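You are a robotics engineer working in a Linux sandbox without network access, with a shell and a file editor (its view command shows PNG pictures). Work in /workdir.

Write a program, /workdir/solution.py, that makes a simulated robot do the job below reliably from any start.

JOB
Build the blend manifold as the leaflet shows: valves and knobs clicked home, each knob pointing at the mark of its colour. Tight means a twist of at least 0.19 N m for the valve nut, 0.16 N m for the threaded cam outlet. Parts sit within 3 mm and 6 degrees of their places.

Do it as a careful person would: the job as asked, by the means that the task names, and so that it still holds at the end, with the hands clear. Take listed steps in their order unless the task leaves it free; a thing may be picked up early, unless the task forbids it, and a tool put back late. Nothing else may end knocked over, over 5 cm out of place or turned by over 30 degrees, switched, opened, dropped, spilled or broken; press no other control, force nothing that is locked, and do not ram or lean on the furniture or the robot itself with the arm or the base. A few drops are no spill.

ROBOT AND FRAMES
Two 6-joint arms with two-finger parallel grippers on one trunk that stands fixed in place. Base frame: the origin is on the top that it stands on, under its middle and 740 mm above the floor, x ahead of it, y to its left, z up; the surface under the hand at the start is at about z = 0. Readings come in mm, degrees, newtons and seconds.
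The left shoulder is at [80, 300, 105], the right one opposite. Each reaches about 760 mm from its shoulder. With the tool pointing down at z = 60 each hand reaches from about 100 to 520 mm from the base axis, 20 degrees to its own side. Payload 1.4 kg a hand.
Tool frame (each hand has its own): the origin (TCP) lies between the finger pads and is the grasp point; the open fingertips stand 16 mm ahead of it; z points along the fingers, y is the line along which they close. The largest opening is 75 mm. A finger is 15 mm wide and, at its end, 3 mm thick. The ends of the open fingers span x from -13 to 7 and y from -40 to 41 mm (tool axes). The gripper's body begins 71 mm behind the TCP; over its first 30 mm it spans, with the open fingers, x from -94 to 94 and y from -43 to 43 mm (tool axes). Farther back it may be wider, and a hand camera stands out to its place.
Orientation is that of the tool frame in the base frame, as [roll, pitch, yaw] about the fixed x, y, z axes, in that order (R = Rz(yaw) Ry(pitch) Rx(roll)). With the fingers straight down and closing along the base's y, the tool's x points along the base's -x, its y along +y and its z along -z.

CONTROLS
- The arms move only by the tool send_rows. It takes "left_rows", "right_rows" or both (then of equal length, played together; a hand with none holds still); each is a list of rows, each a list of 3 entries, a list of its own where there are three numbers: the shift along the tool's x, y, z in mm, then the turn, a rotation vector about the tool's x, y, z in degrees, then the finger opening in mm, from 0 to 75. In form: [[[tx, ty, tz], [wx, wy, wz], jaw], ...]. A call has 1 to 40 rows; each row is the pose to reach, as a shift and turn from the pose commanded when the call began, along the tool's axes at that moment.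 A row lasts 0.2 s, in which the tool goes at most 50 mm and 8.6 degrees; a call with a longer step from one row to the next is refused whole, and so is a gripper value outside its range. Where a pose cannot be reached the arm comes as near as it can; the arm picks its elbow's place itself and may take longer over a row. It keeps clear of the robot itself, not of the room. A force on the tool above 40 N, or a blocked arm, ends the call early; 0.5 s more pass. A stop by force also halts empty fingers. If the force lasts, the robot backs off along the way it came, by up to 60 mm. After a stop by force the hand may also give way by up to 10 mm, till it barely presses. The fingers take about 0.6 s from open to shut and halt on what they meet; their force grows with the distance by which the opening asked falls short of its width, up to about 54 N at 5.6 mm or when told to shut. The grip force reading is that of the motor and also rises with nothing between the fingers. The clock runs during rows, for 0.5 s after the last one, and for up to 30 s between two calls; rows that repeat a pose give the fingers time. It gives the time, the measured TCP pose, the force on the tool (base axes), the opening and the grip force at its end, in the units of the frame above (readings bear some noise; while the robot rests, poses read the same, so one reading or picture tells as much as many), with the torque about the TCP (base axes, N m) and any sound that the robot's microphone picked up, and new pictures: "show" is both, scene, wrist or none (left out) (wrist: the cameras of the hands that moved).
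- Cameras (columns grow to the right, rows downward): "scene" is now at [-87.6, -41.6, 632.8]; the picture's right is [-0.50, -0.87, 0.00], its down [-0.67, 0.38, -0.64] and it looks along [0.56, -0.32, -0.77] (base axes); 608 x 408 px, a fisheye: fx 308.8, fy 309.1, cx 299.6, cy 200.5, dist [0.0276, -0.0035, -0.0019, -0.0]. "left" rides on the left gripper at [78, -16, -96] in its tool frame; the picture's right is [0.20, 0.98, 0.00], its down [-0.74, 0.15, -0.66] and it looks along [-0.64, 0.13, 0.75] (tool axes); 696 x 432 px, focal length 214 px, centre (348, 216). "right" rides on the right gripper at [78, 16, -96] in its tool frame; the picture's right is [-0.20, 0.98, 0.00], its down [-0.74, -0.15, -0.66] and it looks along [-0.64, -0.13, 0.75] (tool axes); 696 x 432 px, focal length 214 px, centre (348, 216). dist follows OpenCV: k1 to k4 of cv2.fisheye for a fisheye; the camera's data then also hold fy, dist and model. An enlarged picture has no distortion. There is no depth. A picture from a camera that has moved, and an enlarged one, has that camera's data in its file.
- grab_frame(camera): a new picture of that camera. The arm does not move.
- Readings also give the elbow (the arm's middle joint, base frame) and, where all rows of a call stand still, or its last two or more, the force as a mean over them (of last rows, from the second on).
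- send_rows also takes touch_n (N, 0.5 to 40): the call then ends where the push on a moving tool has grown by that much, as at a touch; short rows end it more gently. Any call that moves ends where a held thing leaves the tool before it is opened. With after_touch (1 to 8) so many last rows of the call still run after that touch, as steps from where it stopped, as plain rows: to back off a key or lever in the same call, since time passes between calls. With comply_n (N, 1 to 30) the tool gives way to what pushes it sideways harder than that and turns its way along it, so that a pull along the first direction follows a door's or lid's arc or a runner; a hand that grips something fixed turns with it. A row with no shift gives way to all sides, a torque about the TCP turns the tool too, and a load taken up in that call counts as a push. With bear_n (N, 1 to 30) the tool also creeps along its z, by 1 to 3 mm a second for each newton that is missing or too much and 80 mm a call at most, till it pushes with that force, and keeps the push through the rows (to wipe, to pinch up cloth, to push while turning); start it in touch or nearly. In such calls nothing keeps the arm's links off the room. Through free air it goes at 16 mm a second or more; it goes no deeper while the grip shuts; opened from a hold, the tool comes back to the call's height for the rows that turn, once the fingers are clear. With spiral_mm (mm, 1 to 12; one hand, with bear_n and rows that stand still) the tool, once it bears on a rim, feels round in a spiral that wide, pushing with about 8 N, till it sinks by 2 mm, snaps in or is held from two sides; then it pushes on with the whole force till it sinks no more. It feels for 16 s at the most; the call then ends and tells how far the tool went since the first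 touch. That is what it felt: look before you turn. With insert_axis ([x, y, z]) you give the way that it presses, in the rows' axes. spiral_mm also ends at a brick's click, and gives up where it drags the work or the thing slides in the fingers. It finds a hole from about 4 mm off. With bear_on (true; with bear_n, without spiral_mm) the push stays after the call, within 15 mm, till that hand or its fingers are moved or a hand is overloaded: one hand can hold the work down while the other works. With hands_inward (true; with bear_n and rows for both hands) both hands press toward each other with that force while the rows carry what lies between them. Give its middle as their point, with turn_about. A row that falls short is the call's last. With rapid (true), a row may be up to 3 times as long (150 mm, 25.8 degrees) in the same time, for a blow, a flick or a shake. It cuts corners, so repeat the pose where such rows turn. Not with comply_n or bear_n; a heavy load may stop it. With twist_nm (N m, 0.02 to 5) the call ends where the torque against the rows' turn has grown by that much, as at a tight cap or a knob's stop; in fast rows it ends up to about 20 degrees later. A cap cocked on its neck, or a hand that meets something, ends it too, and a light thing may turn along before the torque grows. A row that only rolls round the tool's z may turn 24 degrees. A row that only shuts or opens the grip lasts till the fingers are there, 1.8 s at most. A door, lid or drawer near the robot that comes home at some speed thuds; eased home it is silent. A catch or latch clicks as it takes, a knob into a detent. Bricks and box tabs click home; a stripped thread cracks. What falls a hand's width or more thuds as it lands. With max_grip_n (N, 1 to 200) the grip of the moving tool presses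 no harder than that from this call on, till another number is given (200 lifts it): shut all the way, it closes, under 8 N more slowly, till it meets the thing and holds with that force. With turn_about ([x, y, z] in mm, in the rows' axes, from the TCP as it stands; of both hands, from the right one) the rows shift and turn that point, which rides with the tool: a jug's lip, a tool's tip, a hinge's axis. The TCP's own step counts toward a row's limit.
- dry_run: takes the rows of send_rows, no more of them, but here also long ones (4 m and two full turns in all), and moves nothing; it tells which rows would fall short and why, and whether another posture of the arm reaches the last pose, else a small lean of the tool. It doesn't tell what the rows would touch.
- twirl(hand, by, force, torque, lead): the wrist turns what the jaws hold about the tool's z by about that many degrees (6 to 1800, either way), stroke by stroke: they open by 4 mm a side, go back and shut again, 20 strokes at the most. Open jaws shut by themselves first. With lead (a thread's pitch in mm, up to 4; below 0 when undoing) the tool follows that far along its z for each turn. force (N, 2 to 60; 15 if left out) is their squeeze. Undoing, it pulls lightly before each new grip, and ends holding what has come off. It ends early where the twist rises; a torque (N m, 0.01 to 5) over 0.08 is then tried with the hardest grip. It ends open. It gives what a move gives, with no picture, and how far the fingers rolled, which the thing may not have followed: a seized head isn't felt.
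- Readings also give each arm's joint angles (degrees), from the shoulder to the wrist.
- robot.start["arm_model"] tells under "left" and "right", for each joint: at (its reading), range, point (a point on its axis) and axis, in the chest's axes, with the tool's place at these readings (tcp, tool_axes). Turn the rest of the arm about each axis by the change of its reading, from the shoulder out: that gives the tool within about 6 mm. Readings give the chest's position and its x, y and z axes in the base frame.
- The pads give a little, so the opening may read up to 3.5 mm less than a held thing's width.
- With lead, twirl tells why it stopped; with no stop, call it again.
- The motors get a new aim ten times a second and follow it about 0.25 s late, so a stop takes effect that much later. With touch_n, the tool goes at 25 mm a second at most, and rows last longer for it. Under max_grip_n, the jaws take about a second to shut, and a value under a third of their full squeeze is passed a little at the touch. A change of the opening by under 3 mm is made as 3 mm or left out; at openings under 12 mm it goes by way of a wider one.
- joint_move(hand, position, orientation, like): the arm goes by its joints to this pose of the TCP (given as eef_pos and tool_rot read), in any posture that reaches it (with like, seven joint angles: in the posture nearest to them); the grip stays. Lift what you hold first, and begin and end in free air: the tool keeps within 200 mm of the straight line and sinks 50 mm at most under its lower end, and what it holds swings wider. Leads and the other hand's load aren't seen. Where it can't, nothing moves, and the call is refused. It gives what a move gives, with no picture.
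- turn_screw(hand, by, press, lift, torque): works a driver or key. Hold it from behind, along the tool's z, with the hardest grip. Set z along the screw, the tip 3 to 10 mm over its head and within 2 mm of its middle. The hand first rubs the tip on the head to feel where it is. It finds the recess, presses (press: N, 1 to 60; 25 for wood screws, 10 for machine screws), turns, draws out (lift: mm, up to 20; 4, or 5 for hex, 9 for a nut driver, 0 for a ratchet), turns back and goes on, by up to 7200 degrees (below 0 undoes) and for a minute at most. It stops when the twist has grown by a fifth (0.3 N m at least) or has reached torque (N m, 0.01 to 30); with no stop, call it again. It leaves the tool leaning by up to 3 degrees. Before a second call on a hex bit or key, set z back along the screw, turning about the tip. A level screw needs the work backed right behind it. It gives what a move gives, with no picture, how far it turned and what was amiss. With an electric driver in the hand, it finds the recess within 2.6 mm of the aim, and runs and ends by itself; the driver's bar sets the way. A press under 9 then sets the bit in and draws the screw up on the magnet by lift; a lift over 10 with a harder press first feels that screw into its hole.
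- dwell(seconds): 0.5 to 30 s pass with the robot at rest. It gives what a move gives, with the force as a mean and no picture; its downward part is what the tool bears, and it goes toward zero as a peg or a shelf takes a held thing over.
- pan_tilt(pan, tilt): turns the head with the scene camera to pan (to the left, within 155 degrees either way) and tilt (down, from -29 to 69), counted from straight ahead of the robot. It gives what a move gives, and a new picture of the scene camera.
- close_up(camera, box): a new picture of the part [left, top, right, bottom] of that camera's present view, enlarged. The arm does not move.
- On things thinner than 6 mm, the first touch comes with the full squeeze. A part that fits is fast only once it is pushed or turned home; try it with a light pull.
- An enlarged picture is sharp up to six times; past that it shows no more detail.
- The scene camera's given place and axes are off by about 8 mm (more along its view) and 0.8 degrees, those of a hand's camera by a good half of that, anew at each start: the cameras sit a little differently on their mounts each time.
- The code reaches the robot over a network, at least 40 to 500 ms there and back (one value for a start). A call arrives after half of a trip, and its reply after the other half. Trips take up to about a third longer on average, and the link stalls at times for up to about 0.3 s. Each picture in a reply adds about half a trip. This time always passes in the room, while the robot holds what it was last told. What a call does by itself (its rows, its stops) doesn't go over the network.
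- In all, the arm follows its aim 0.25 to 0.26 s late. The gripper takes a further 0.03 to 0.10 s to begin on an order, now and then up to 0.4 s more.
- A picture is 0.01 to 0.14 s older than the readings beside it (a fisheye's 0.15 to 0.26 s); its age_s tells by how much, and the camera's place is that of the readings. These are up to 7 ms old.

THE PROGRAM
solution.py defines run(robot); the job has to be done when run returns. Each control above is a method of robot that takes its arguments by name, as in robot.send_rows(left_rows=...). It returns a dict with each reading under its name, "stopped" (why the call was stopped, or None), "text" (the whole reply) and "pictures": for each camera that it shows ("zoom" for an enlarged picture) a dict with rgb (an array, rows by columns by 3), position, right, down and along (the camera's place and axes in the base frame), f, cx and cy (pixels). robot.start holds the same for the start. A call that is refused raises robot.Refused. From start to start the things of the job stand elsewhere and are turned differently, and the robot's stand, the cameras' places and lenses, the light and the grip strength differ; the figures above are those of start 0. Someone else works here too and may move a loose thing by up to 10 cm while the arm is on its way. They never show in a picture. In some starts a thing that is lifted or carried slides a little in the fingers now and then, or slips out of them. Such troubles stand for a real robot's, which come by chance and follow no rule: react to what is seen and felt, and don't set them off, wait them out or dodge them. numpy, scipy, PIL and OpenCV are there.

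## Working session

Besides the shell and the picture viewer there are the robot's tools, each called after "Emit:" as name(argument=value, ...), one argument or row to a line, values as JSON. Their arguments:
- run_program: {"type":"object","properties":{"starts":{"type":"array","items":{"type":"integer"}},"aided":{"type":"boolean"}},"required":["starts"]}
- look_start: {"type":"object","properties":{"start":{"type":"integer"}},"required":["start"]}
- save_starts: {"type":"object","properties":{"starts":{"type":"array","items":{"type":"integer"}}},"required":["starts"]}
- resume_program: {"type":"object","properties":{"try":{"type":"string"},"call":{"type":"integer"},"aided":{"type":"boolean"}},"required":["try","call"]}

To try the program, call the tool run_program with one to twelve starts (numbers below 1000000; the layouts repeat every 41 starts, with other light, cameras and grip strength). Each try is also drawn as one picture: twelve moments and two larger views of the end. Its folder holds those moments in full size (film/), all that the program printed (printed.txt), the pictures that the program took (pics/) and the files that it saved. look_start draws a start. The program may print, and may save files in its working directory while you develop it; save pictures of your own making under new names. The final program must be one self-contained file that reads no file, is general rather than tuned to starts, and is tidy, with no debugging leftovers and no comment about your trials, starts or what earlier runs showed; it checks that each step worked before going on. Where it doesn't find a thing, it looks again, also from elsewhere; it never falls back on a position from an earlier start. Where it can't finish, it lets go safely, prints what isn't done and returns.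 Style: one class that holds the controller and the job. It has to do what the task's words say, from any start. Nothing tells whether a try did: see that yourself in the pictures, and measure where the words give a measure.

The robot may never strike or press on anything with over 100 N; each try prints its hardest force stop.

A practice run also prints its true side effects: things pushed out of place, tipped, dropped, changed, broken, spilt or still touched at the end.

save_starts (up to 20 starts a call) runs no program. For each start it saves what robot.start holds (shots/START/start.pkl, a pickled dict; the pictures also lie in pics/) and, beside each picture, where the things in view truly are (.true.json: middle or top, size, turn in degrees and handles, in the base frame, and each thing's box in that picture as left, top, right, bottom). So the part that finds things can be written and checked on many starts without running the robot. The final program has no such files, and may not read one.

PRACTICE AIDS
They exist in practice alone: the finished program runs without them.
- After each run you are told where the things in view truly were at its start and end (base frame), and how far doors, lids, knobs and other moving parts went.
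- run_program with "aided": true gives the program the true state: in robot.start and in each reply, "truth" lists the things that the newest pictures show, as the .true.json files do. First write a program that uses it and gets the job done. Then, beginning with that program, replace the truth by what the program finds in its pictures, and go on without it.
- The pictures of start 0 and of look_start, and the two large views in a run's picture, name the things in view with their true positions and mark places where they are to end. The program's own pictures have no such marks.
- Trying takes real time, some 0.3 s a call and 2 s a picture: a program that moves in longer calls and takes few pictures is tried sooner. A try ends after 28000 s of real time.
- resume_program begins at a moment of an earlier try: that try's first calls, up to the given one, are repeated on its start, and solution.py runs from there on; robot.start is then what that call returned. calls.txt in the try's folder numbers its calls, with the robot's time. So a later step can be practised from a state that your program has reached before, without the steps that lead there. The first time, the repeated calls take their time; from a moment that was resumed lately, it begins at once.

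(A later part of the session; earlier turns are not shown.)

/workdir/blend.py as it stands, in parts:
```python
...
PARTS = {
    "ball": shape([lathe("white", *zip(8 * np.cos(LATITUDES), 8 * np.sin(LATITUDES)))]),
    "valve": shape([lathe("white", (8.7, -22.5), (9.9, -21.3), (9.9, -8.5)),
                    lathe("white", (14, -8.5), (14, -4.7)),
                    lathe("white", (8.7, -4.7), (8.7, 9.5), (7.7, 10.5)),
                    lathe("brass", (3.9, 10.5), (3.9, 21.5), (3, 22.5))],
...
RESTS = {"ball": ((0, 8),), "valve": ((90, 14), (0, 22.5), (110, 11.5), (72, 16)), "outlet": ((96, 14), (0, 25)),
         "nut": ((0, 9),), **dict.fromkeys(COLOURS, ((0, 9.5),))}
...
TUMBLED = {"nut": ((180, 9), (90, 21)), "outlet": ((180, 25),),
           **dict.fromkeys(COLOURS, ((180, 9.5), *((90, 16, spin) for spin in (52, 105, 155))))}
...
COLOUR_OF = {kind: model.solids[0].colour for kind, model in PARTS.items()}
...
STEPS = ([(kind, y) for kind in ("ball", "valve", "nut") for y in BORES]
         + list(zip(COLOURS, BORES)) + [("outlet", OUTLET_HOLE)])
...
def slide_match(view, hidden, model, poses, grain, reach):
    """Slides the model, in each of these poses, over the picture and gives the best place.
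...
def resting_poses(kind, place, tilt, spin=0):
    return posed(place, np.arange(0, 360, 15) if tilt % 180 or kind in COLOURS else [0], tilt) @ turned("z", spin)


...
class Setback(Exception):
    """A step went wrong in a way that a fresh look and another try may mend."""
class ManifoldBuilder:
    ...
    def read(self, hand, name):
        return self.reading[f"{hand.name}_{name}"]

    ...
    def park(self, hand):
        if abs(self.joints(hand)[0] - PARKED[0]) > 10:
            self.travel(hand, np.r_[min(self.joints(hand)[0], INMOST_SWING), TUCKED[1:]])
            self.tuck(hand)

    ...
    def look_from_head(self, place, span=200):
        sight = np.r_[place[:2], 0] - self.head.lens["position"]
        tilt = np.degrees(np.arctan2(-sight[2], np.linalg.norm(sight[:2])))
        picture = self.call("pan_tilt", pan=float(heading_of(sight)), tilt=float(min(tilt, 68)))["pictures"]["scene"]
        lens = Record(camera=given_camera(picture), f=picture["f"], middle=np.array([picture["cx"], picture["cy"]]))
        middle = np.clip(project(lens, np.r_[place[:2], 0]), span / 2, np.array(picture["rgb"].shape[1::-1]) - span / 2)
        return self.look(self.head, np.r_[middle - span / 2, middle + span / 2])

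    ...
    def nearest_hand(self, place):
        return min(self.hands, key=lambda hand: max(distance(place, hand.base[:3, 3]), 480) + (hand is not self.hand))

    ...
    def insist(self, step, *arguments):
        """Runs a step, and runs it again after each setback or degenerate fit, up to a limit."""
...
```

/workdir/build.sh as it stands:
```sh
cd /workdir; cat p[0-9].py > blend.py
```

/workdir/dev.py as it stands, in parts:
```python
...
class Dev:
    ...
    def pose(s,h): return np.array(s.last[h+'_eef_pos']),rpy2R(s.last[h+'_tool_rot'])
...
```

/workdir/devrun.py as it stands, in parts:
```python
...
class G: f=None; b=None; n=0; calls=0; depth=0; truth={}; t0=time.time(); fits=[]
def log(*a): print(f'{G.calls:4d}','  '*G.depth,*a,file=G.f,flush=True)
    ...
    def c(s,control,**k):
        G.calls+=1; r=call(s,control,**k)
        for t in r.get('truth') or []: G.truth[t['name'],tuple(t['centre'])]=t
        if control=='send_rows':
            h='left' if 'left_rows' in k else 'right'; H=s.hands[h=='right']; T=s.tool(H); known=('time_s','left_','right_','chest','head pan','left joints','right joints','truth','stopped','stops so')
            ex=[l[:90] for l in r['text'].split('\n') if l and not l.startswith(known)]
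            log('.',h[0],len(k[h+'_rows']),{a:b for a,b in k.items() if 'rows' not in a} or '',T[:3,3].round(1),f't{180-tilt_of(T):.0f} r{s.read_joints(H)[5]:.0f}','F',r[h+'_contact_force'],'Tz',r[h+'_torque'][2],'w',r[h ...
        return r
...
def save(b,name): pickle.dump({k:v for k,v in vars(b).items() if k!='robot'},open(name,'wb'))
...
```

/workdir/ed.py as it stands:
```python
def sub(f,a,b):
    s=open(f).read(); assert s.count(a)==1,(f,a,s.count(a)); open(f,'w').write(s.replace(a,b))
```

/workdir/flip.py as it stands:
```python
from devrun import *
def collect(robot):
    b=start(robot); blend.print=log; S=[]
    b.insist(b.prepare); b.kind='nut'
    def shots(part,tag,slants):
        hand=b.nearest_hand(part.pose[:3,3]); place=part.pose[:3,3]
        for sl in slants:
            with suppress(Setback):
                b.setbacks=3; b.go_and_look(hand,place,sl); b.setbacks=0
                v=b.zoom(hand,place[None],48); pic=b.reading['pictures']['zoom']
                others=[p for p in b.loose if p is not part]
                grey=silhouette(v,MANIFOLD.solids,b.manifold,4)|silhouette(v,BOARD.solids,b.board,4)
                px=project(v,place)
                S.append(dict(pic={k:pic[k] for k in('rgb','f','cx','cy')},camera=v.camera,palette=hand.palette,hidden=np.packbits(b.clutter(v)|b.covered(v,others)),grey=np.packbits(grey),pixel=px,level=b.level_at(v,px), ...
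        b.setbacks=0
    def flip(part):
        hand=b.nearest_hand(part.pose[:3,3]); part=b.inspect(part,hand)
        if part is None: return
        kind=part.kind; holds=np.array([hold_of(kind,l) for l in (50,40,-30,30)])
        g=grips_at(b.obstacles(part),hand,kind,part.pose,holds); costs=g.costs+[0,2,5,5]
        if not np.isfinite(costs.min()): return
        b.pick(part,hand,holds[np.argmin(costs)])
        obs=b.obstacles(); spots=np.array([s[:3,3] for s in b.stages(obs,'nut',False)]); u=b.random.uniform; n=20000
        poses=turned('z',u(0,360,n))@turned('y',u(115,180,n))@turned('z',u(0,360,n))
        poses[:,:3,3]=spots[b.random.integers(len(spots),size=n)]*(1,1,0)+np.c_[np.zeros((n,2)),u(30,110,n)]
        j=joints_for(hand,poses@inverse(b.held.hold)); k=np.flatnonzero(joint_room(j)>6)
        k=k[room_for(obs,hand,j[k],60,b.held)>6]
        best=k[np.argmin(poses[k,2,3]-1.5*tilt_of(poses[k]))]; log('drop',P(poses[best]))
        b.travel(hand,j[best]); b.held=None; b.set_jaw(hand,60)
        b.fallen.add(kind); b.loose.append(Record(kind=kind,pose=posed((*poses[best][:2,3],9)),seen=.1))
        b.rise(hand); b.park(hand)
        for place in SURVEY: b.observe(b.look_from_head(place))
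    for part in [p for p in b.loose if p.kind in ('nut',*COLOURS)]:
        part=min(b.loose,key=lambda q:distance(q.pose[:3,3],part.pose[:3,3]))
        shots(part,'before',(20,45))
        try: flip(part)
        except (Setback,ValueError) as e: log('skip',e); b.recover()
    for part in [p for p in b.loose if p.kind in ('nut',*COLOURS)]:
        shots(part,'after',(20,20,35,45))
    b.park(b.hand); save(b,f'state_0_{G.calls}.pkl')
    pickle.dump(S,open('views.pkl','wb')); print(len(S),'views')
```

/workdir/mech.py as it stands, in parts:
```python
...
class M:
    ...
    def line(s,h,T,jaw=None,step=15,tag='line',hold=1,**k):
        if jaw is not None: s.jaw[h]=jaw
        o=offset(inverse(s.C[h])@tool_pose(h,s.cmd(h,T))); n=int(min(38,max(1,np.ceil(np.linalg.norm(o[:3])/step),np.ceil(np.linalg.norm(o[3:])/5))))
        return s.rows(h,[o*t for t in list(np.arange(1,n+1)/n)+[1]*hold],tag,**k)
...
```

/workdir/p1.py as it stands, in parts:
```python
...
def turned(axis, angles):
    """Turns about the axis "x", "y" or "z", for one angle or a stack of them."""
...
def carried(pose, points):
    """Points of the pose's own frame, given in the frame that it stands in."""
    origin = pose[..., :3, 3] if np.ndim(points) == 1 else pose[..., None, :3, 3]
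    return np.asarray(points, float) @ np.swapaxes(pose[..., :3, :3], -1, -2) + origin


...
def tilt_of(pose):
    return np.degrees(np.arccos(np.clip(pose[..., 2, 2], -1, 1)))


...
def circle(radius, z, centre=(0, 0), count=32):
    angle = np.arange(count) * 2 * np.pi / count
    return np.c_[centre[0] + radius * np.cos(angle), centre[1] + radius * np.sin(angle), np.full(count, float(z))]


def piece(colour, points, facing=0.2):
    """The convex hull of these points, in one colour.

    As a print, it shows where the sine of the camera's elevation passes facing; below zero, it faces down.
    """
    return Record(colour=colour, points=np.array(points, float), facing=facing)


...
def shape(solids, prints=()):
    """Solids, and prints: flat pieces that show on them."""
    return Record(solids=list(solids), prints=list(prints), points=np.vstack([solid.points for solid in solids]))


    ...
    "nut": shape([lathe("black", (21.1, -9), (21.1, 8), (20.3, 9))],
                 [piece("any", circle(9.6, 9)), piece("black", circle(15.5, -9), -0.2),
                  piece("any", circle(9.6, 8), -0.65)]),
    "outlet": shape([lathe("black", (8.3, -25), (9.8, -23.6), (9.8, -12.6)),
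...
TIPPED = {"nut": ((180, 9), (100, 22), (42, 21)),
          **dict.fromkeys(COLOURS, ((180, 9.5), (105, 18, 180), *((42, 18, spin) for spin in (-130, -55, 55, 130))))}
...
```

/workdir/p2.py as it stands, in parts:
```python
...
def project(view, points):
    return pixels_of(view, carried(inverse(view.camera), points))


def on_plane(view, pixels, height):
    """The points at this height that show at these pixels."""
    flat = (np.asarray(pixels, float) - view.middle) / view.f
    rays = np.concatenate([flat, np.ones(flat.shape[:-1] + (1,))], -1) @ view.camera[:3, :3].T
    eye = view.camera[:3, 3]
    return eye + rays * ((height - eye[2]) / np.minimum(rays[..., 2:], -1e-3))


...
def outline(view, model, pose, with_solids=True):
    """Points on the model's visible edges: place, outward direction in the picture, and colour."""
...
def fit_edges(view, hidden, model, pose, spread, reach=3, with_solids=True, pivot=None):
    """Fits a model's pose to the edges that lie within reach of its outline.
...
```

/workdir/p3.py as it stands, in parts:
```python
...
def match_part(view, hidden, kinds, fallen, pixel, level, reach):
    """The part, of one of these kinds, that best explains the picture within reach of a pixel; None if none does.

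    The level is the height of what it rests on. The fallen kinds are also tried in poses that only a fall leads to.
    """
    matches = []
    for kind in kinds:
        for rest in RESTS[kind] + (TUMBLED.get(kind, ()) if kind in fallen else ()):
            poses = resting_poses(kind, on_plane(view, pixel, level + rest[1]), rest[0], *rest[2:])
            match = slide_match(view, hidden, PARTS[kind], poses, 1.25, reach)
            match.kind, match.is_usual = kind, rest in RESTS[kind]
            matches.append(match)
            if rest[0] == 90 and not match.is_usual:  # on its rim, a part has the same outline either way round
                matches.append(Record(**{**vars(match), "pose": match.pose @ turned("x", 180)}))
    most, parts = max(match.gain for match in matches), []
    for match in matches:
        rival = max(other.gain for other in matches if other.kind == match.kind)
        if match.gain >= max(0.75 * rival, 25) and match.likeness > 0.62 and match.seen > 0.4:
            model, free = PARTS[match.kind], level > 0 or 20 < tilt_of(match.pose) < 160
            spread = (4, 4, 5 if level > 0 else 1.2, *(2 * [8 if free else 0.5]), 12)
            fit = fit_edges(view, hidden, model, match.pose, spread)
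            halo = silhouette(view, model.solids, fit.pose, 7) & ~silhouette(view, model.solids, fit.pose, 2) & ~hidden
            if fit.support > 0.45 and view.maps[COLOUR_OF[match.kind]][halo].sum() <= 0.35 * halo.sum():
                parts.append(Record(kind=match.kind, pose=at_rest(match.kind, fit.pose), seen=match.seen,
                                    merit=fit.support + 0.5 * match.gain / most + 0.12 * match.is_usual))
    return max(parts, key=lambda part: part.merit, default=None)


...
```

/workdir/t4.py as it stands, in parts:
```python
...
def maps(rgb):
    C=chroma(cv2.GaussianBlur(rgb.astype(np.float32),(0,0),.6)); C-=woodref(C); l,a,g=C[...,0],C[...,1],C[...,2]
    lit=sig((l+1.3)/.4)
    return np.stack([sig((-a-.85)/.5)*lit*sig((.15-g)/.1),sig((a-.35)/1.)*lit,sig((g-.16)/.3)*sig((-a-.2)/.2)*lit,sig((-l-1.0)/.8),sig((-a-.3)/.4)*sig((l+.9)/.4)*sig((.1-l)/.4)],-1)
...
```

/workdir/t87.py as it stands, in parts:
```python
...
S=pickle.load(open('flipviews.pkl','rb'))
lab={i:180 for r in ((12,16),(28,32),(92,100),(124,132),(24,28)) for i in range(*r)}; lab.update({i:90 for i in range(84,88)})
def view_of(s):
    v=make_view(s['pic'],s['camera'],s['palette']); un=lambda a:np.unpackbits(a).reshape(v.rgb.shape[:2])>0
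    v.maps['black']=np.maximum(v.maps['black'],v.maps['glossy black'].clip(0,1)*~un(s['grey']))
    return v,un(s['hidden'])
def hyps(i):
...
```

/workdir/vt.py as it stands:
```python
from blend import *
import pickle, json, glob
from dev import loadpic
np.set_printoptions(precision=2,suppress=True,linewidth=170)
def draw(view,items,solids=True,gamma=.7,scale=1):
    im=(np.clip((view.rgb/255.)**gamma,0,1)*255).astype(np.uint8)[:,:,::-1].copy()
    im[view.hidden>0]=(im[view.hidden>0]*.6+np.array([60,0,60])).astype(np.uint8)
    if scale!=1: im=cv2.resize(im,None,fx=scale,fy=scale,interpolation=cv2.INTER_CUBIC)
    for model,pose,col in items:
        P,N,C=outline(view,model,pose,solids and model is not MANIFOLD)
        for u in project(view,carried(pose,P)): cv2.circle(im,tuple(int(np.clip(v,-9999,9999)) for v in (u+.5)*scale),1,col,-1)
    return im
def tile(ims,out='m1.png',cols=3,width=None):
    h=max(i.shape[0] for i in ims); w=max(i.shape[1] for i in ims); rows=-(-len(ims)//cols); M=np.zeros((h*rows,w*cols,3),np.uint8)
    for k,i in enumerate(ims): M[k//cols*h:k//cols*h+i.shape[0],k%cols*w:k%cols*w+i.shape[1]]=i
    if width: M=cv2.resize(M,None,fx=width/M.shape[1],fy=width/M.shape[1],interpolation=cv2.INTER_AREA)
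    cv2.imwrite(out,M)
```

```bash
cd /workdir; cat > t88.py <<'EOF'
from t87 import *
import devrun
from vt import tile
ims=[]
for i in map(int,sys.argv[1:]):
    s=S[i]; v,hid=view_of(s); line=[]
    for rest in RESTS[s['kind']]+TUMBLED[s['kind']][:1]:
        poses=resting_poses(s['kind'],on_plane(v,s['pixel'],rest[1]),rest[0]); m=slide_match(v,hid,PARTS[s['kind']],poses,1.25,16)
        f=fit_edges(v,hid,PARTS[s['kind']],m.pose,(4,4,1.2,.5,.5,12))
        line.append(f't{rest[0]} gain {m.gain:.0f} like {m.likeness:.2f} sup {f.support:.2f} n{f.hits}')
        im=(np.clip((v.rgb/255.)**.6,0,1)*255).astype(np.uint8)[:,:,::-1].copy()
        if rest[0]==0: mp=cv2.cvtColor((v.maps[COLOUR_OF[s['kind']]].clip(0,1)*255).astype(np.uint8),8)
        for u in project(v,carried(f.pose,outline(v,PARTS[s['kind']],f.pose)[0])): cv2.circle(im,tuple(int(x+.5) for x in u),2,(0,0,255),-1)
        x,y=np.clip(s['pixel'],(150,150),(546,282)).astype(int); c=lambda a:cv2.resize(a[y-150:y+150,x-150:x+150],(200,200),interpolation=cv2.INTER_AREA)
        ims.append(c(im))
    ims.append(c(mp)); print(i,lab.get(i,0),' | '.join(line))
while len(ims)%9: ims.append(0*ims[0])
cv2.imwrite('m1.png',np.vstack([np.hstack(ims[i:i+9]) for i in range(0,len(ims),9)]))
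EOF
python t88.py 15 99 125 14 12 93 71 51 122 112 152 174 27 41 86
```

```text
15 180 t0 gain 569 like 0.87 sup 0.77 n116 | t180 gain 626 like 0.91 sup 0.74 n159
99 180 t0 gain 515 like 0.89 sup 0.76 n99 | t180 gain 559 like 0.93 sup 0.73 n133
125 180 t0 gain 565 like 0.88 sup 0.63 n95 | t180 gain 582 like 0.88 sup 0.63 n134
14 180 t0 gain 633 like 0.92 sup 0.83 n125 | t180 gain 676 like 0.93 sup 0.83 n178
12 180 t0 gain 518 like 0.85 sup 0.72 n108 | t180 gain 595 like 0.88 sup 0.78 n166
93 180 t0 gain 565 like 0.88 sup 0.73 n109 | t180 gain 602 like 0.89 sup 0.84 n179
71 0 t0 gain 183 like 0.59 sup 0.87 n132 | t180 gain 296 like 0.67 sup 0.52 n112
51 0 t0 gain 388 like 0.74 sup 0.91 n138 | t180 gain 457 like 0.78 sup 0.50 n107
122 0 t0 gain 666 like 0.94 sup 0.90 n137 | t180 gain 661 like 0.92 sup 0.45 n97
112 0 t0 gain 226 like 0.62 sup 0.90 n135 | t180 gain 261 like 0.64 sup 0.46 n99
152 0 t0 gain -508 like 0.07 sup 0.01 n1 | t180 gain -540 like 0.06 sup 0.00 n1
174 0 t0 gain -544 like 0.00 sup 0.00 n0 | t180 gain -572 like 0.00 sup 0.00 n0
27 180 t0 gain 448 like 0.94 sup 0.76 n81 | t180 gain 457 like 0.94 sup 0.90 n95
41 0 t0 gain -218 like 0.24 sup 0.26 n33 | t180 gain -199 like 0.26 sup 0.26 n34
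86 90 t0 gain 93 like 0.91 sup 0.68 n19 | t180 gain 91 like 0.92 sup 0.70 n23
```

View /workdir/m1.png

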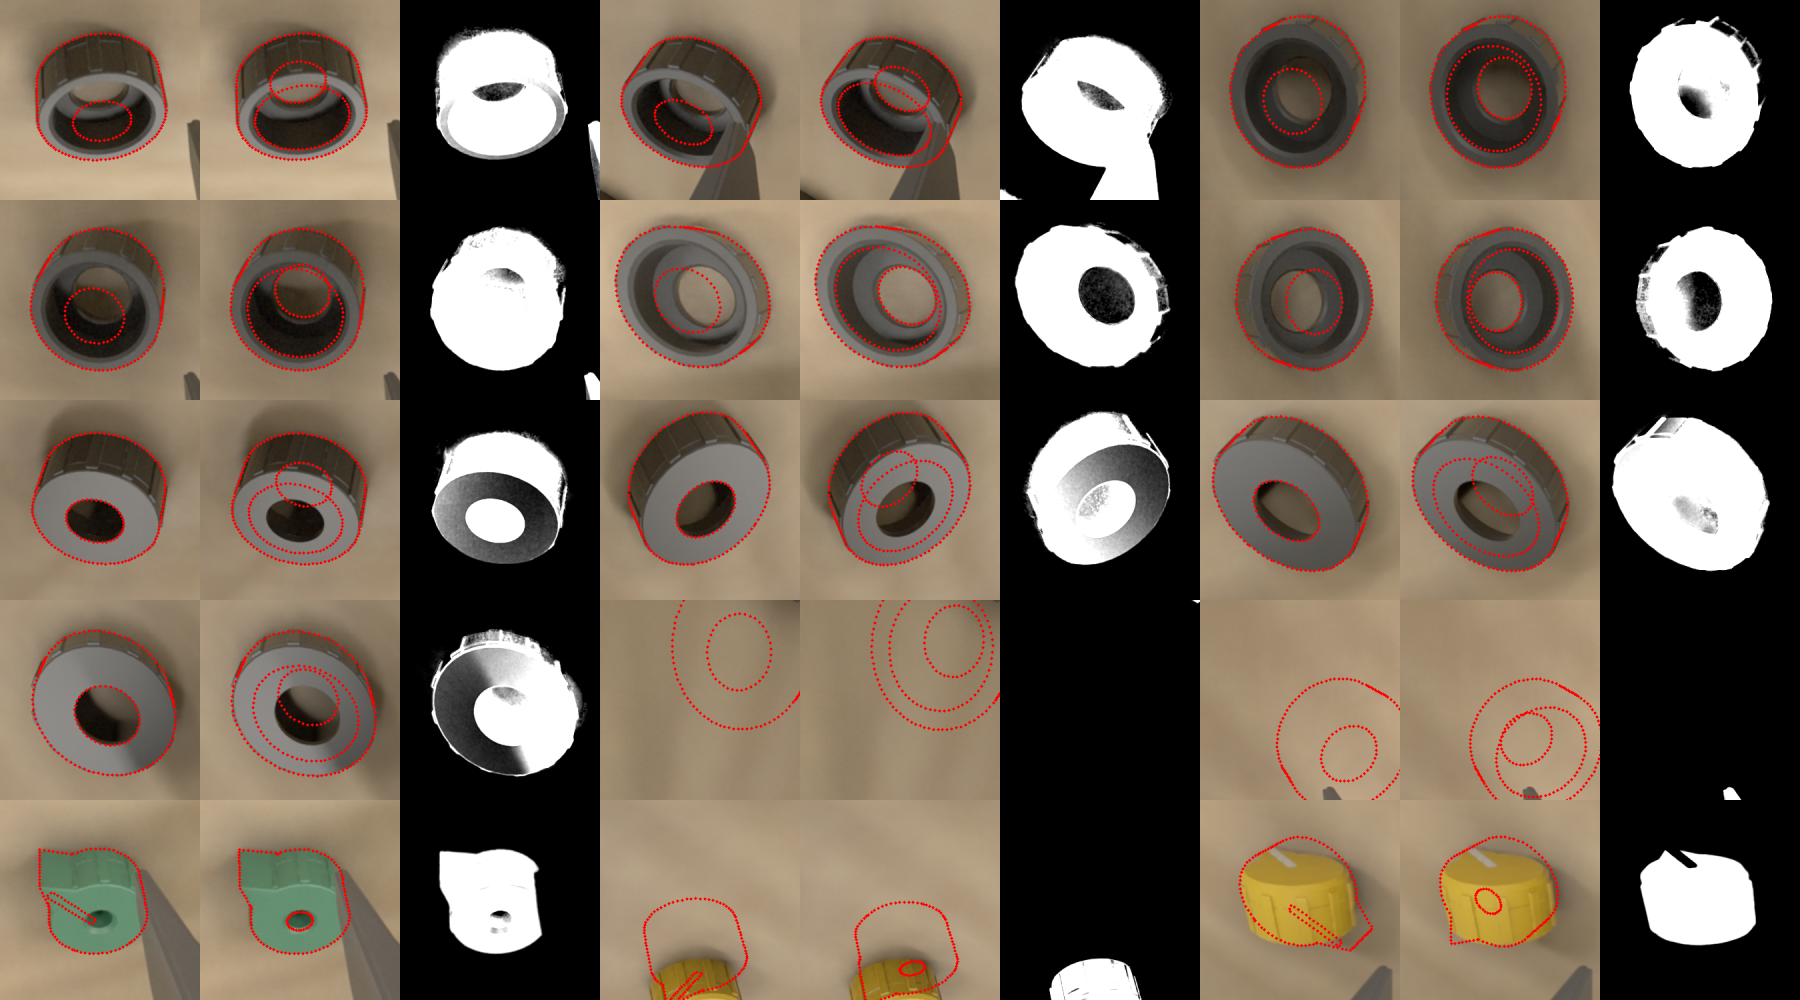

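```bash
cd /workdir; cat > t89.py <<'EOF'
from t87 import *
V={}
for i,s in enumerate(S):
    if s['kind']!='nut' or i in (152,153,174,175): continue
    if i not in lab and i%3: continue
    v,hid=view_of(s); m=slide_match(v,hid,PARTS['nut'],resting_poses('nut',on_plane(v,s['pixel'],9),0),1.25,16)
    v.maps={'black':v.maps['black']}
    V[i]=(v,hid,m.pose,fit_edges(v,hid,PARTS['nut'],m.pose,(4,4,1.2,.5,.5,12)).hits)
for ring,r,z,f in ((15.5,9.6,8,.65),(16,9.6,8,.65),(16.5,9.6,8,.65),(16,9.6,7,.65),(16,9.6,6,.65),(16,9.6,7,.75),(16,10,7,.75)):
    model=shape(PARTS['nut'].solids,[piece("black",circle(ring,-9),-0.2),piece("any",circle(r,z),-f)])
    d={i:fit_edges(v,hid,model,p@turned('x',180),(4,4,1.2,.5,.5,12)).hits-h for i,(v,hid,p,h) in V.items()}
    a=np.array([x for i,x in d.items() if i in lab]); b=np.array([x for i,x in d.items() if i not in lab])
    print(ring,r,z,f,'down',a.min(),np.median(a),'up',b.max(),np.median(b))
EOF
python t89.py
```

```text
15.5 9.6 8 0.65 down 33 58.5 up -23 -33.0
16 9.6 8 0.65 down 42 77.5 up -24 -33.0
16.5 9.6 8 0.65 down 43 84.0 up -24 -34.0
16 9.6 7 0.65 down 32 73.0 up -24 -35.0
16 9.6 6 0.65 down 50 75.5 up -24 -33.0
16 9.6 7 0.75 down 24 73.0 up -30 -36.0
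16 10 7 0.75 down 24 71.0 up -26 -36.0
```

```bash
cd /workdir; cat > e4.py <<'EOF'
from ed import sub
sub('p1.py','''piece("black", circle(15.5, -9), -0.2),
                  piece("any", circle(9.6, 8), -0.65)]),''','''piece("black", circle(16, -9), -0.2),
                  piece("any", circle(9.6, 6), -0.65)]),''')
sub('p3.py','''            if rest[0] == 90 and not match.is_usual:  # on its rim, a part has the same outline either way round
                matches.append(Record(**{**vars(match), "pose": match.pose @ turned("x", 180)}))
''','')
sub('p3.py','''            fit = fit_edges(view, hidden, model, match.pose, spread)
''','''            # Nuts and knobs have the same outline either way round; only their prints tell which it is.
            ways = match.pose @ turned("x", (0, 180) if match.kind in fallen and match.kind in TIPPED else (0,))
            fit = max((fit_edges(view, hidden, model, pose, spread) for pose in ways), key=lambda fit: fit.hits)
''')
EOF
python e4.py; sh build.sh; python t87.py; python - <<'EOF'
from t87 import *
for i in (84,85,86,87):
    r,_=hyps(i); print(i,r and (r.pose[:3,3].round(),r.pose[:3,2].round(2),r.pose[:3,0].round(2)))
d=[]
for i,s in enumerate(S):
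    if s['kind']=='nut' or i in (41,137,138,139,84,85,86,87): continue
    v,hid=view_of(s); M=PARTS[s['kind']]; m=slide_match(v,hid,M,resting_poses(s['kind'],on_plane(v,s['pixel'],9.5),0),1.25,16)
    h=[fit_edges(v,hid,M,p,(4,4,1.2,.5,.5,12)).hits for p in m.pose@turned('x',(0,180))]; d.append((h[1]-h[0],i))
d.sort(); print(d[len(d)//2],d[-9:])
EOF
```

```text
[(('knob', 0, 0), 96), (('knob', 0, None), 1), (('knob', 180, 180), 4), (('knob', 90, 90), 3), (('knob', 90, None), 1), (('nut', 0, 0), 69), (('nut', 0, None), 5), (('nut', 180, 180), 24)]
('nut', 0) median 1.47 worst [(0.0, 112), (0.0, 152), (0.0, 153), (0.0, 174), (0.0, 175), (0.56, 111), (0.56, 122), (0.57, 168)]
('knob', 0) median 0.67 worst [(0.0, 41), (0.35, 19), (0.42, 38), (0.43, 63), (0.46, 3), (0.46, 83), (0.46, 204), (0.47, 147)]
('nut', 180) median 0.61 worst [(0.4, 15), (0.45, 98), (0.46, 128), (0.46, 129), (0.48, 14), (0.49, 96), (0.53, 92), (0.54, 97)]
('knob', 180) median 0.71 worst [(0.49, 26), (0.62, 25), (0.71, 24), (1.53, 27)]
('knob', 90) median 1.31 worst [(0.0, 86), (0.53, 87), (1.31, 84), (1.38, 85)]
84 (array([193., 411.,  16.]), array([0.91, 0.41, 0.01]), array([ 0.34, -0.75, -0.57]))
85 (array([194., 411.,  16.]), array([-0.92, -0.39, -0.01]), array([ 0.3 , -0.7 , -0.65]))
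86 None
87 (array([195., 410.,  16.]), array([-0.9 , -0.43,  0.  ]), array([ 0.32, -0.68, -0.65]))
(-29, 40) [(-19, 135), (-19, 141), (-18, 179), (-16, 205), (-11, 180), (16, 27), (21, 26), (24, 24), (32, 25)]
```

```bash
cd /workdir; python - <<'EOF'
s=open('flip.py').read()
s=s.replace("def collect(robot):","def collect(robot,views=True):").replace("        hand=b.nearest_hand(part.pose[:3,3]); place=part.pose[:3,3]\n","        if not views: return\n        hand=b.nearest_hand(part.pose[:3,3]); place=part.pose[:3,3]\n")
s=s.replace("u(30,110,n)","u(30,135,n)").replace("        best=k[np.argmin","        if not len(k): raise Setback('no drop pose')\n        best=k[np.argmin").replace("-1.5*tilt_of","-2.5*tilt_of")
s=s.replace("    pickle.dump(S,open('views.pkl','wb')); print(len(S),'views')\n","""    if views: pickle.dump(S,open('views.pkl','wb')); return
    log('=== FLIPPED',[(p.kind,round(tilt_of(p.pose))) for p in b.loose if p.kind in TIPPED])
    try:
        for n in range(13):
            save(b,f'state_{n}_{G.calls}.pkl'); log('=== STEP',n,STEPS[n],'t',b.reading['time_s'],'real',round(time.time()-G.t0)); b.insist(b.attempt,n)
        b.park(b.hand); log('=== DONE real',round(time.time()-G.t0)); b.look_from_head(b.manifold[:3,3],190)
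    except Exception: log('=== FAILED',traceback.format_exc())
""")
open('flip.py','w').write(s)
EOF
sed -i 's/collect(robot)$/collect(robot,False)/' solution.py; cat solution.py; python -c "import solution"; cat S.py
```

```text
import os; os.environ["OPENBLAS_NUM_THREADS"]="1"
import sys; sys.path.insert(0,'/workdir')
from flip import collect
def run(robot): collect(robot,False)
import sys,glob,re
for d in sorted(glob.glob(f'runs/{sys.argv[1]}*'),key=lambda d:int(d.split('start')[1])):
    out=[]; L=open(d+'/log.txt').read().split('\n')
    for i,l in enumerate(L):
        w=l.split()
        if len(w)<2: continue
        if w[1]=='===' and w[2]=='STEP': out.append(f'|{w[3]}@{w[0]}')
        elif w[1]=='===': out.append(' '.join(w[2:5])+'@'+w[0]+(' '+[x for x in L[i:] if re.match(r'\S*(Error|Setback)',x)][-1][:90] if w[2]=='FAILED' else ''))
        elif w[1]=='Setback:': out.append(f'\n      [{w[0]} {" ".join(w[2:])[:60]}]')
        elif w[1] in('shove','set_down','press_from_above','put_away'): out.append(w[1][:5])
    print(d[5:],' '.join(out))
```

Emit:
run_program(
  starts=[205,224,233,218,207,211,215,231,220,209],
)

```text
start 205: the program ran to its end; ended at 1897 s after 1018 calls; force stops 0; side effects: none; picture: runs/073_start205/film.png
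truly, at the start (base frame, mm): check ball middle [476.0, 63.0, 8.0], turned -139.0 degrees; metering valve middle [304.0, 201.0, 14.0], turned 130.0 degrees; valve nut middle [337.0, -437.0, 9.0], turned 37.0 degrees; blue knob middle [281.0, -708.0, 10.0], turned 76.0 degrees; metering valve middle [411.0, 132.0, 14.0], turned -174.0 degrees; valve nut middle [423.0, -329.0, 9.0], turned 15.0 degrees; yellow knob middle [194.0, -427.0, 10.0], turned 56.0 degrees; metering valve middle [301.0, 74.0, 23.0], turned -61.0 degrees; valve nut middle [242.0, -505.0, 9.0], turned -99.0 degrees; green knob middle [340.0, -527.0, 10.0], turned 165.0 degrees; threaded cam outlet middle [391.0, 203.0, 14.0], turned 97.0 degrees; manifold parts board middle [253.0, 111.0, 9.0], turned -95.0 degrees; leaflet middle [581.0, -203.0, 133.0], turned -90.0 degrees
truly, at the end (base frame, mm): metering valve middle [300.0, -167.0, 70.0], turned -177.0 degrees; valve nut middle [300.0, -242.0, 60.0], turned 55.0 degrees; blue knob middle [295.0, -92.0, 90.0], turned -90.0 degrees; metering valve middle [300.0, -242.0, 70.0], turned 168.0 degrees; valve nut middle [300.0, -167.0, 60.0], turned 20.0 degrees; yellow knob middle [296.0, -167.0, 90.0], turned -90.0 degrees; valve nut middle [300.0, -92.0, 60.0], turned -31.0 degrees; green knob middle [296.0, -242.0, 90.0], turned -90.0 degrees; threaded cam outlet middle [300.0, -315.0, 59.0], turned 136.0 degrees

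start 224: the program ran to its end; ended at 2676 s after 1308 calls; force stops 0; side effects: none; picture: runs/073_start224/film.png
truly, at the start (base frame, mm): check ball middle [465.0, 67.0, 8.0], turned -104.0 degrees; metering valve middle [371.0, 315.0, 14.0], turned -19.0 degrees; valve nut middle [441.0, -138.0, 9.0], turned -163.0 degrees; blue knob middle [294.0, -380.0, 10.0], turned 49.0 degrees; metering valve middle [447.0, 194.0, 14.0], turned -77.0 degrees; valve nut middle [404.0, -241.0, 9.0], turned 77.0 degrees; yellow knob middle [231.0, -314.0, 10.0], turned -89.0 degrees; metering valve middle [368.0, 120.0, 12.0], turned -123.0 degrees; valve nut middle [152.0, -480.0, 9.0], turned -169.0 degrees; green knob middle [438.0, -337.0, 10.0], turned 38.0 degrees; threaded cam outlet middle [434.0, 125.0, 14.0], turned -149.0 degrees; manifold parts board middle [280.0, 195.0, 9.0], turned -90.0 degrees; leaflet middle [604.0, -83.0, 133.0], turned -92.0 degrees
truly, at the end (base frame, mm): metering valve middle [300.0, -142.0, 70.0], turned 116.0 degrees; valve nut middle [300.0, -67.0, 60.0], turned -25.0 degrees; blue knob middle [295.0, 8.0, 90.0], turned -90.0 degrees; valve nut middle [300.0, 8.0, 60.0], turned -130.0 degrees; yellow knob middle [295.0, -67.0, 90.0], turned -90.0 degrees; valve nut middle [300.0, -142.0, 60.0], turned 160.0 degrees; green knob middle [295.0, -142.0, 90.0], turned -90.0 degrees; threaded cam outlet middle [300.0, -215.0, 59.0], turned -179.0 degrees

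start 233: the program ran to its end; ended at 1845 s after 1006 calls; force stops 0; side effects: none; picture: runs/073_start233/film.png
truly, at the start (base frame, mm): check ball middle [436.0, 13.0, 8.0], turned -106.0 degrees; metering valve middle [363.0, 161.0, 14.0], turned -124.0 degrees; valve nut middle [173.0, -188.0, 9.0], turned 22.0 degrees; blue knob middle [342.0, -683.0, 10.0], turned -77.0 degrees; metering valve middle [263.0, 131.0, 32.0], turned 98.0 degrees; yellow knob middle [459.0, -430.0, 10.0], turned -86.0 degrees; metering valve middle [469.0, 74.0, 14.0], turned -91.0 degrees; valve nut middle [210.0, -632.0, 9.0], turned 130.0 degrees; green knob middle [384.0, -471.0, 10.0], turned -166.0 degrees; threaded cam outlet middle [454.0, -34.0, 14.0], turned 87.0 degrees; leaflet middle [604.0, -248.0, 133.0], turned -88.0 degrees; manifold parts board middle [235.0, 127.0, 9.0], turned -82.0 degrees
truly, at the end (base frame, mm): metering valve middle [300.0, -167.0, 70.0], turned 158.0 degrees; valve nut middle [300.0, -92.0, 60.0], turned 24.0 degrees; blue knob middle [296.0, -92.0, 90.0], turned -90.0 degrees; metering valve middle [300.0, -92.0, 70.0], turned 69.0 degrees; valve nut middle [300.0, -167.0, 60.0], turned -157.0 degrees; yellow knob middle [295.0, -167.0, 90.0], turned -90.0 degrees; metering valve middle [300.0, -242.0, 70.0], turned -17.0 degrees; valve nut middle [300.0, -242.0, 60.0], turned -2.0 degrees; green knob middle [295.0, -242.0, 90.0], turned -90.0 degrees; threaded cam outlet middle [300.0, -315.0, 59.0], turned 139.0 degrees

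start 218: the program ran to its end; ended at 3774 s after 1666 calls; force stops 0; side effects: blend knob water on the floor; picture: runs/073_start218/film.png
truly, at the start (base frame, mm): check ball middle [227.0, 212.0, 8.0], turned -12.0 degrees; check ball middle [486.0, 54.0, 8.0], turned 14.0 degrees; check ball middle [399.0, -164.0, 8.0], turned 59.0 degrees; metering valve middle [320.0, 235.0, 14.0], turned 118.0 degrees; valve nut middle [453.0, -534.0, 9.0], turned -154.0 degrees; blue knob middle [184.0, -593.0, 10.0], turned -56.0 degrees; metering valve middle [401.0, 146.0, 14.0], turned -126.0 degrees; valve nut middle [207.0, -294.0, 9.0], turned 67.0 degrees; metering valve middle [240.0, -4.0, 12.0], turned 126.0 degrees; valve nut middle [412.0, -428.0, 9.0], turned 125.0 degrees; green knob middle [356.0, -569.0, 10.0], turned 96.0 degrees; threaded cam outlet middle [201.0, -110.0, 14.0], turned -118.0 degrees; leaflet middle [595.0, -189.0, 133.0], turned -86.0 degrees; manifold parts board middle [149.0, 62.0, 9.0], turned -121.0 degrees
truly, at the end (base frame, mm): metering valve middle [300.0, -167.0, 70.0], turned -136.0 degrees; valve nut middle [300.0, -242.0, 60.0], turned -171.0 degrees; blue knob middle [685.0, 662.0, -730.0], turned 176.0 degrees; metering valve middle [300.0, -92.0, 70.0], turned -21.0 degrees; valve nut middle [300.0, -167.0, 60.0], turned -180.0 degrees; yellow knob middle [234.0, -456.0, 10.0], turned -55.0 degrees; metering valve middle [300.0, -242.0, 70.0], turned -112.0 degrees; valve nut middle [300.0, -92.0, 60.0], turned 25.0 degrees; threaded cam outlet middle [201.0, -110.0, 14.0], turned -118.0 degrees; manifold parts board middle [149.0, 62.0, 9.0], turned -121.0 degrees; leaflet middle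 [595.0, -189.0, 133.0], turned -86.0 degrees

start 207: the program ran to its end; ended at 2316 s after 1005 calls; force stops 0; side effects: none; picture: runs/073_start207/film.png
truly, at the start (base frame, mm): check ball middle [472.0, 177.0, 8.0], turned -136.0 degrees; check ball middle [288.0, 203.0, 22.0], turned 12.0 degrees; check ball middle [464.0, -46.0, 8.0], turned -146.0 degrees; metering valve middle [322.0, 151.0, 23.0], turned -114.0 degrees; blue knob middle [276.0, -647.0, 10.0], turned -68.0 degrees; metering valve middle [461.0, 72.0, 14.0], turned 87.0 degrees; valve nut middle [200.0, -333.0, 9.0], turned -88.0 degrees; yellow knob middle [439.0, -376.0, 10.0], turned -142.0 degrees; metering valve middle [362.0, 31.0, 16.0], turned 170.0 degrees; valve nut middle [466.0, -494.0, 9.0], turned -95.0 degrees; green knob middle [369.0, -456.0, 10.0], turned -174.0 degrees; threaded cam outlet middle [74.0, 141.0, 14.0], turned 99.0 degrees; manifold parts board middle [325.0, 160.0, 9.0], turned -89.0 degrees; leaflet middle [631.0, -131.0, 133.0], turned -87.0 degrees
truly, at the end (base frame, mm): metering valve middle [350.0, -42.0, 70.0], turned -91.0 degrees; valve nut middle [350.0, -42.0, 60.0], turned -125.0 degrees; blue knob middle [346.0, -42.0, 90.0], turned -91.0 degrees; metering valve middle [350.0, -117.0, 70.0], turned 128.0 degrees; valve nut middle [350.0, -192.0, 60.0], turned -144.0 degrees; yellow knob middle [345.0, -117.0, 90.0], turned -90.0 degrees; metering valve middle [350.0, -192.0, 70.0], turned -133.0 degrees; valve nut middle [350.0, -117.0, 60.0], turned 64.0 degrees; green knob middle [346.0, -192.0, 90.0], turned -91.0 degrees; threaded cam outlet middle [350.0, -265.0, 59.0], turned 75.0 degrees

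start 211: the program ran to its end; ended at 2176 s after 1193 calls; force stops 0; side effects: none; picture: runs/073_start211/film.png
truly, at the start (base frame, mm): check ball middle [378.0, 56.0, 17.0], turned 45.0 degrees; check ball middle [439.0, -160.0, 8.0], turned 148.0 degrees; metering valve middle [384.0, 196.0, 12.0], turned 88.0 degrees; valve nut middle [248.0, -293.0, 9.0], turned -3.0 degrees; blue knob middle [334.0, -682.0, 10.0], turned 46.0 degrees; metering valve middle [225.0, 40.0, 14.0], turned 69.0 degrees; valve nut middle [344.0, -542.0, 9.0], turned 76.0 degrees; yellow knob middle [231.0, -363.0, 10.0], turned -118.0 degrees; metering valve middle [277.0, -81.0, 12.0], turned 128.0 degrees; valve nut middle [471.0, -330.0, 9.0], turned 52.0 degrees; green knob middle [407.0, -477.0, 10.0], turned -105.0 degrees; threaded cam outlet middle [478.0, -252.0, 14.0], turned -80.0 degrees; manifold parts board middle [348.0, 63.0, 9.0], turned -104.0 degrees; leaflet middle [638.0, -143.0, 133.0], turned -91.0 degrees
truly, at the end (base frame, mm): metering valve middle [350.0, -217.0, 70.0], turned -79.0 degrees; valve nut middle [350.0, -217.0, 60.0], turned -154.0 degrees; blue knob middle [345.0, -142.0, 90.0], turned -90.0 degrees; metering valve middle [350.0, -142.0, 70.0], turned 92.0 degrees; valve nut middle [350.0, -292.0, 60.0], turned -128.0 degrees; yellow knob middle [346.0, -217.0, 90.0], turned -91.0 degrees; metering valve middle [350.0, -292.0, 70.0], turned -103.0 degrees; valve nut middle [350.0, -142.0, 60.0], turned 43.0 degrees; green knob middle [345.0, -292.0, 90.0], turned -90.0 degrees; threaded cam outlet middle [350.0, -365.0, 59.0], turned 137.0 degrees

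start 215: the program ran to its end; ended at 2990 s after 1520 calls; force stops 0; side effects: blend nut on the floor; picture: runs/073_start215/film.png
truly, at the start (base frame, mm): check ball middle [262.0, 207.0, 17.0], turned -17.0 degrees; check ball middle [236.0, 323.0, 8.0], turned -72.0 degrees; metering valve middle [331.0, 309.0, 14.0], turned -23.0 degrees; valve nut middle [154.0, -176.0, 9.0], turned -149.0 degrees; blue knob middle [401.0, -490.0, 10.0], turned 112.0 degrees; metering valve middle [371.0, 220.0, 14.0], turned -58.0 degrees; yellow knob middle [189.0, -274.0, 10.0], turned -124.0 degrees; metering valve middle [472.0, 165.0, 12.0], turned 138.0 degrees; valve nut middle [174.0, -513.0, 9.0], turned -72.0 degrees; green knob middle [380.0, -401.0, 10.0], turned -83.0 degrees; threaded cam outlet middle [378.0, -37.0, 14.0], turned 32.0 degrees; leaflet middle [579.0, -185.0, 133.0], turned -80.0 degrees; manifold parts board middle [230.0, 169.0, 9.0], turned -63.0 degrees
truly, at the end (base frame, mm): metering valve middle [300.0, -67.0, 70.0], turned -173.0 degrees; metering valve middle [300.0, 8.0, 70.0], turned -165.0 degrees; valve nut middle [300.0, -67.0, 60.0], turned -92.0 degrees; yellow knob middle [82.0, -47.0, 21.0], turned -117.0 degrees; metering valve middle [300.0, -142.0, 70.0], turned 149.0 degrees; valve nut middle [300.0, 8.0, 60.0], turned 139.0 degrees; green knob middle [344.0, -448.0, 10.0], turned -24.0 degrees; threaded cam outlet middle [378.0, -37.0, 14.0], turned 32.0 degrees; manifold parts board middle [230.0, 169.0, 9.0], turned -63.0 degrees; leaflet middle [579.0, -185.0, 133.0], turned -80.0 degrees

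start 231: the program ran to its end; ended at 2448 s after 1104 calls; force stops 0; side effects: none; picture: runs/073_start231/film.png
truly, at the start (base frame, mm): check ball middle [463.0, 83.0, 8.0], turned -106.0 degrees; check ball middle [300.0, 172.0, 8.0], turned -71.0 degrees; check ball middle [514.0, -260.0, 8.0], turned -5.0 degrees; metering valve middle [408.0, 163.0, 14.0], turned -8.0 degrees; valve nut middle [156.0, -551.0, 9.0], turned -113.0 degrees; blue knob middle [294.0, -577.0, 10.0], turned -64.0 degrees; metering valve middle [105.0, -40.0, 12.0], turned 52.0 degrees; valve nut middle [229.0, -316.0, 9.0], turned 47.0 degrees; yellow knob middle [454.0, -471.0, 10.0], turned -132.0 degrees; metering valve middle [186.0, -115.0, 23.0], turned -106.0 degrees; valve nut middle [387.0, -712.0, 9.0], turned -29.0 degrees; green knob middle [340.0, -477.0, 10.0], turned -168.0 degrees; threaded cam outlet middle [450.0, 15.0, 14.0], turned 116.0 degrees; leaflet middle [656.0, -250.0, 133.0], turned -91.0 degrees; manifold parts board middle [208.0, -53.0, 9.0], turned -103.0 degrees
truly, at the end (base frame, mm): metering valve middle [350.0, -142.0, 70.0], turned 139.0 degrees; valve nut middle [350.0, -292.0, 60.0], turned -23.0 degrees; blue knob middle [345.0, -142.0, 90.0], turned -90.0 degrees; metering valve middle [350.0, -292.0, 70.0], turned 109.0 degrees; valve nut middle [350.0, -142.0, 60.0], turned 61.0 degrees; yellow knob middle [345.0, -217.0, 90.0], turned -90.0 degrees; metering valve middle [350.0, -217.0, 70.0], turned 114.0 degrees; valve nut middle [350.0, -217.0, 60.0], turned 99.0 degrees; green knob middle [345.0, -292.0, 90.0], turned -90.0 degrees; threaded cam outlet middle [350.0, -365.0, 59.0], turned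 126.0 degrees

start 220: the program ran to its end; ended at 2429 s after 1199 calls; force stops 0; side effects: none; picture: runs/073_start220/film.png
truly, at the start (base frame, mm): check ball middle [158.0, -41.0, 8.0], turned -141.0 degrees; check ball middle [157.0, 204.0, 8.0], turned 36.0 degrees; metering valve middle [238.0, 145.0, 11.0], turned -38.0 degrees; valve nut middle [323.0, -329.0, 9.0], turned 167.0 degrees; metering valve middle [274.0, 163.0, 14.0], turned 47.0 degrees; valve nut middle [689.0, -383.0, 9.0], turned -140.0 degrees; yellow knob middle [613.0, -216.0, 10.0], turned 26.0 degrees; metering valve middle [373.0, 131.0, 12.0], turned -17.0 degrees; valve nut middle [393.0, -421.0, 9.0], turned -38.0 degrees; green knob middle [690.0, -294.0, 10.0], turned 74.0 degrees; threaded cam outlet middle [384.0, 202.0, 14.0], turned 32.0 degrees; manifold parts board middle [211.0, 33.0, 9.0], turned -44.0 degrees; leaflet middle [647.0, 10.0, 133.0], turned -38.0 degrees
truly, at the end (base frame, mm): metering valve middle [401.0, -118.0, 70.0], turned -88.0 degrees; valve nut middle [401.0, -118.0, 60.0], turned -7.0 degrees; blue knob middle [345.0, -68.0, 90.0], turned -45.0 degrees; metering valve middle [348.0, -65.0, 70.0], turned -107.0 degrees; valve nut middle [454.0, -171.0, 60.0], turned -36.0 degrees; yellow knob middle [398.0, -121.0, 90.0], turned -45.0 degrees; metering valve middle [454.0, -171.0, 70.0], turned -119.0 degrees; valve nut middle [348.0, -65.0, 60.0], turned -96.0 degrees; green knob middle [451.0, -174.0, 90.0], turned -45.0 degrees; threaded cam outlet middle [506.0, -223.0, 59.0], turned 172.0 degrees

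start 209: the program ran to its end; ended at 2853 s after 1126 calls; force stops 0; side effects: none; picture: runs/073_start209/film.png
truly, at the start (base frame, mm): check ball middle [428.0, 139.0, 17.0], turned 17.0 degrees; check ball middle [438.0, -46.0, 8.0], turned 60.0 degrees; check ball middle [374.0, -72.0, 8.0], turned 135.0 degrees; metering valve middle [201.0, 225.0, 14.0], turned 2.0 degrees; valve nut middle [553.0, -395.0, 9.0], turned -126.0 degrees; blue knob middle [190.0, -534.0, 10.0], turned -129.0 degrees; metering valve middle [432.0, 182.0, 20.0], turned 34.0 degrees; valve nut middle [368.0, -344.0, 9.0], turned 35.0 degrees; yellow knob middle [470.0, -363.0, 10.0], turned -43.0 degrees; metering valve middle [218.0, 44.0, 14.0], turned -1.0 degrees; valve nut middle [510.0, -521.0, 9.0], turned -55.0 degrees; green knob middle [421.0, -467.0, 10.0], turned 52.0 degrees; threaded cam outlet middle [251.0, 296.0, 14.0], turned -15.0 degrees; manifold parts board middle [388.0, 159.0, 9.0], turned -95.0 degrees; leaflet middle [595.0, -95.0, 133.0], turned -93.0 degrees
truly, at the end (base frame, mm): metering valve middle [300.0, -42.0, 70.0], turned 80.0 degrees; valve nut middle [300.0, -192.0, 60.0], turned 20.0 degrees; blue knob middle [295.0, -42.0, 90.0], turned -90.0 degrees; metering valve middle [300.0, -192.0, 70.0], turned -119.0 degrees; valve nut middle [300.0, -117.0, 60.0], turned -126.0 degrees; yellow knob middle [295.0, -117.0, 90.0], turned -90.0 degrees; metering valve middle [300.0, -117.0, 70.0], turned 170.0 degrees; valve nut middle [300.0, -42.0, 60.0], turned 120.0 degrees; green knob middle [295.0, -192.0, 90.0], turned -90.0 degrees; threaded cam outlet middle [300.0, -265.0, 59.0], turned 155.0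 degrees
```

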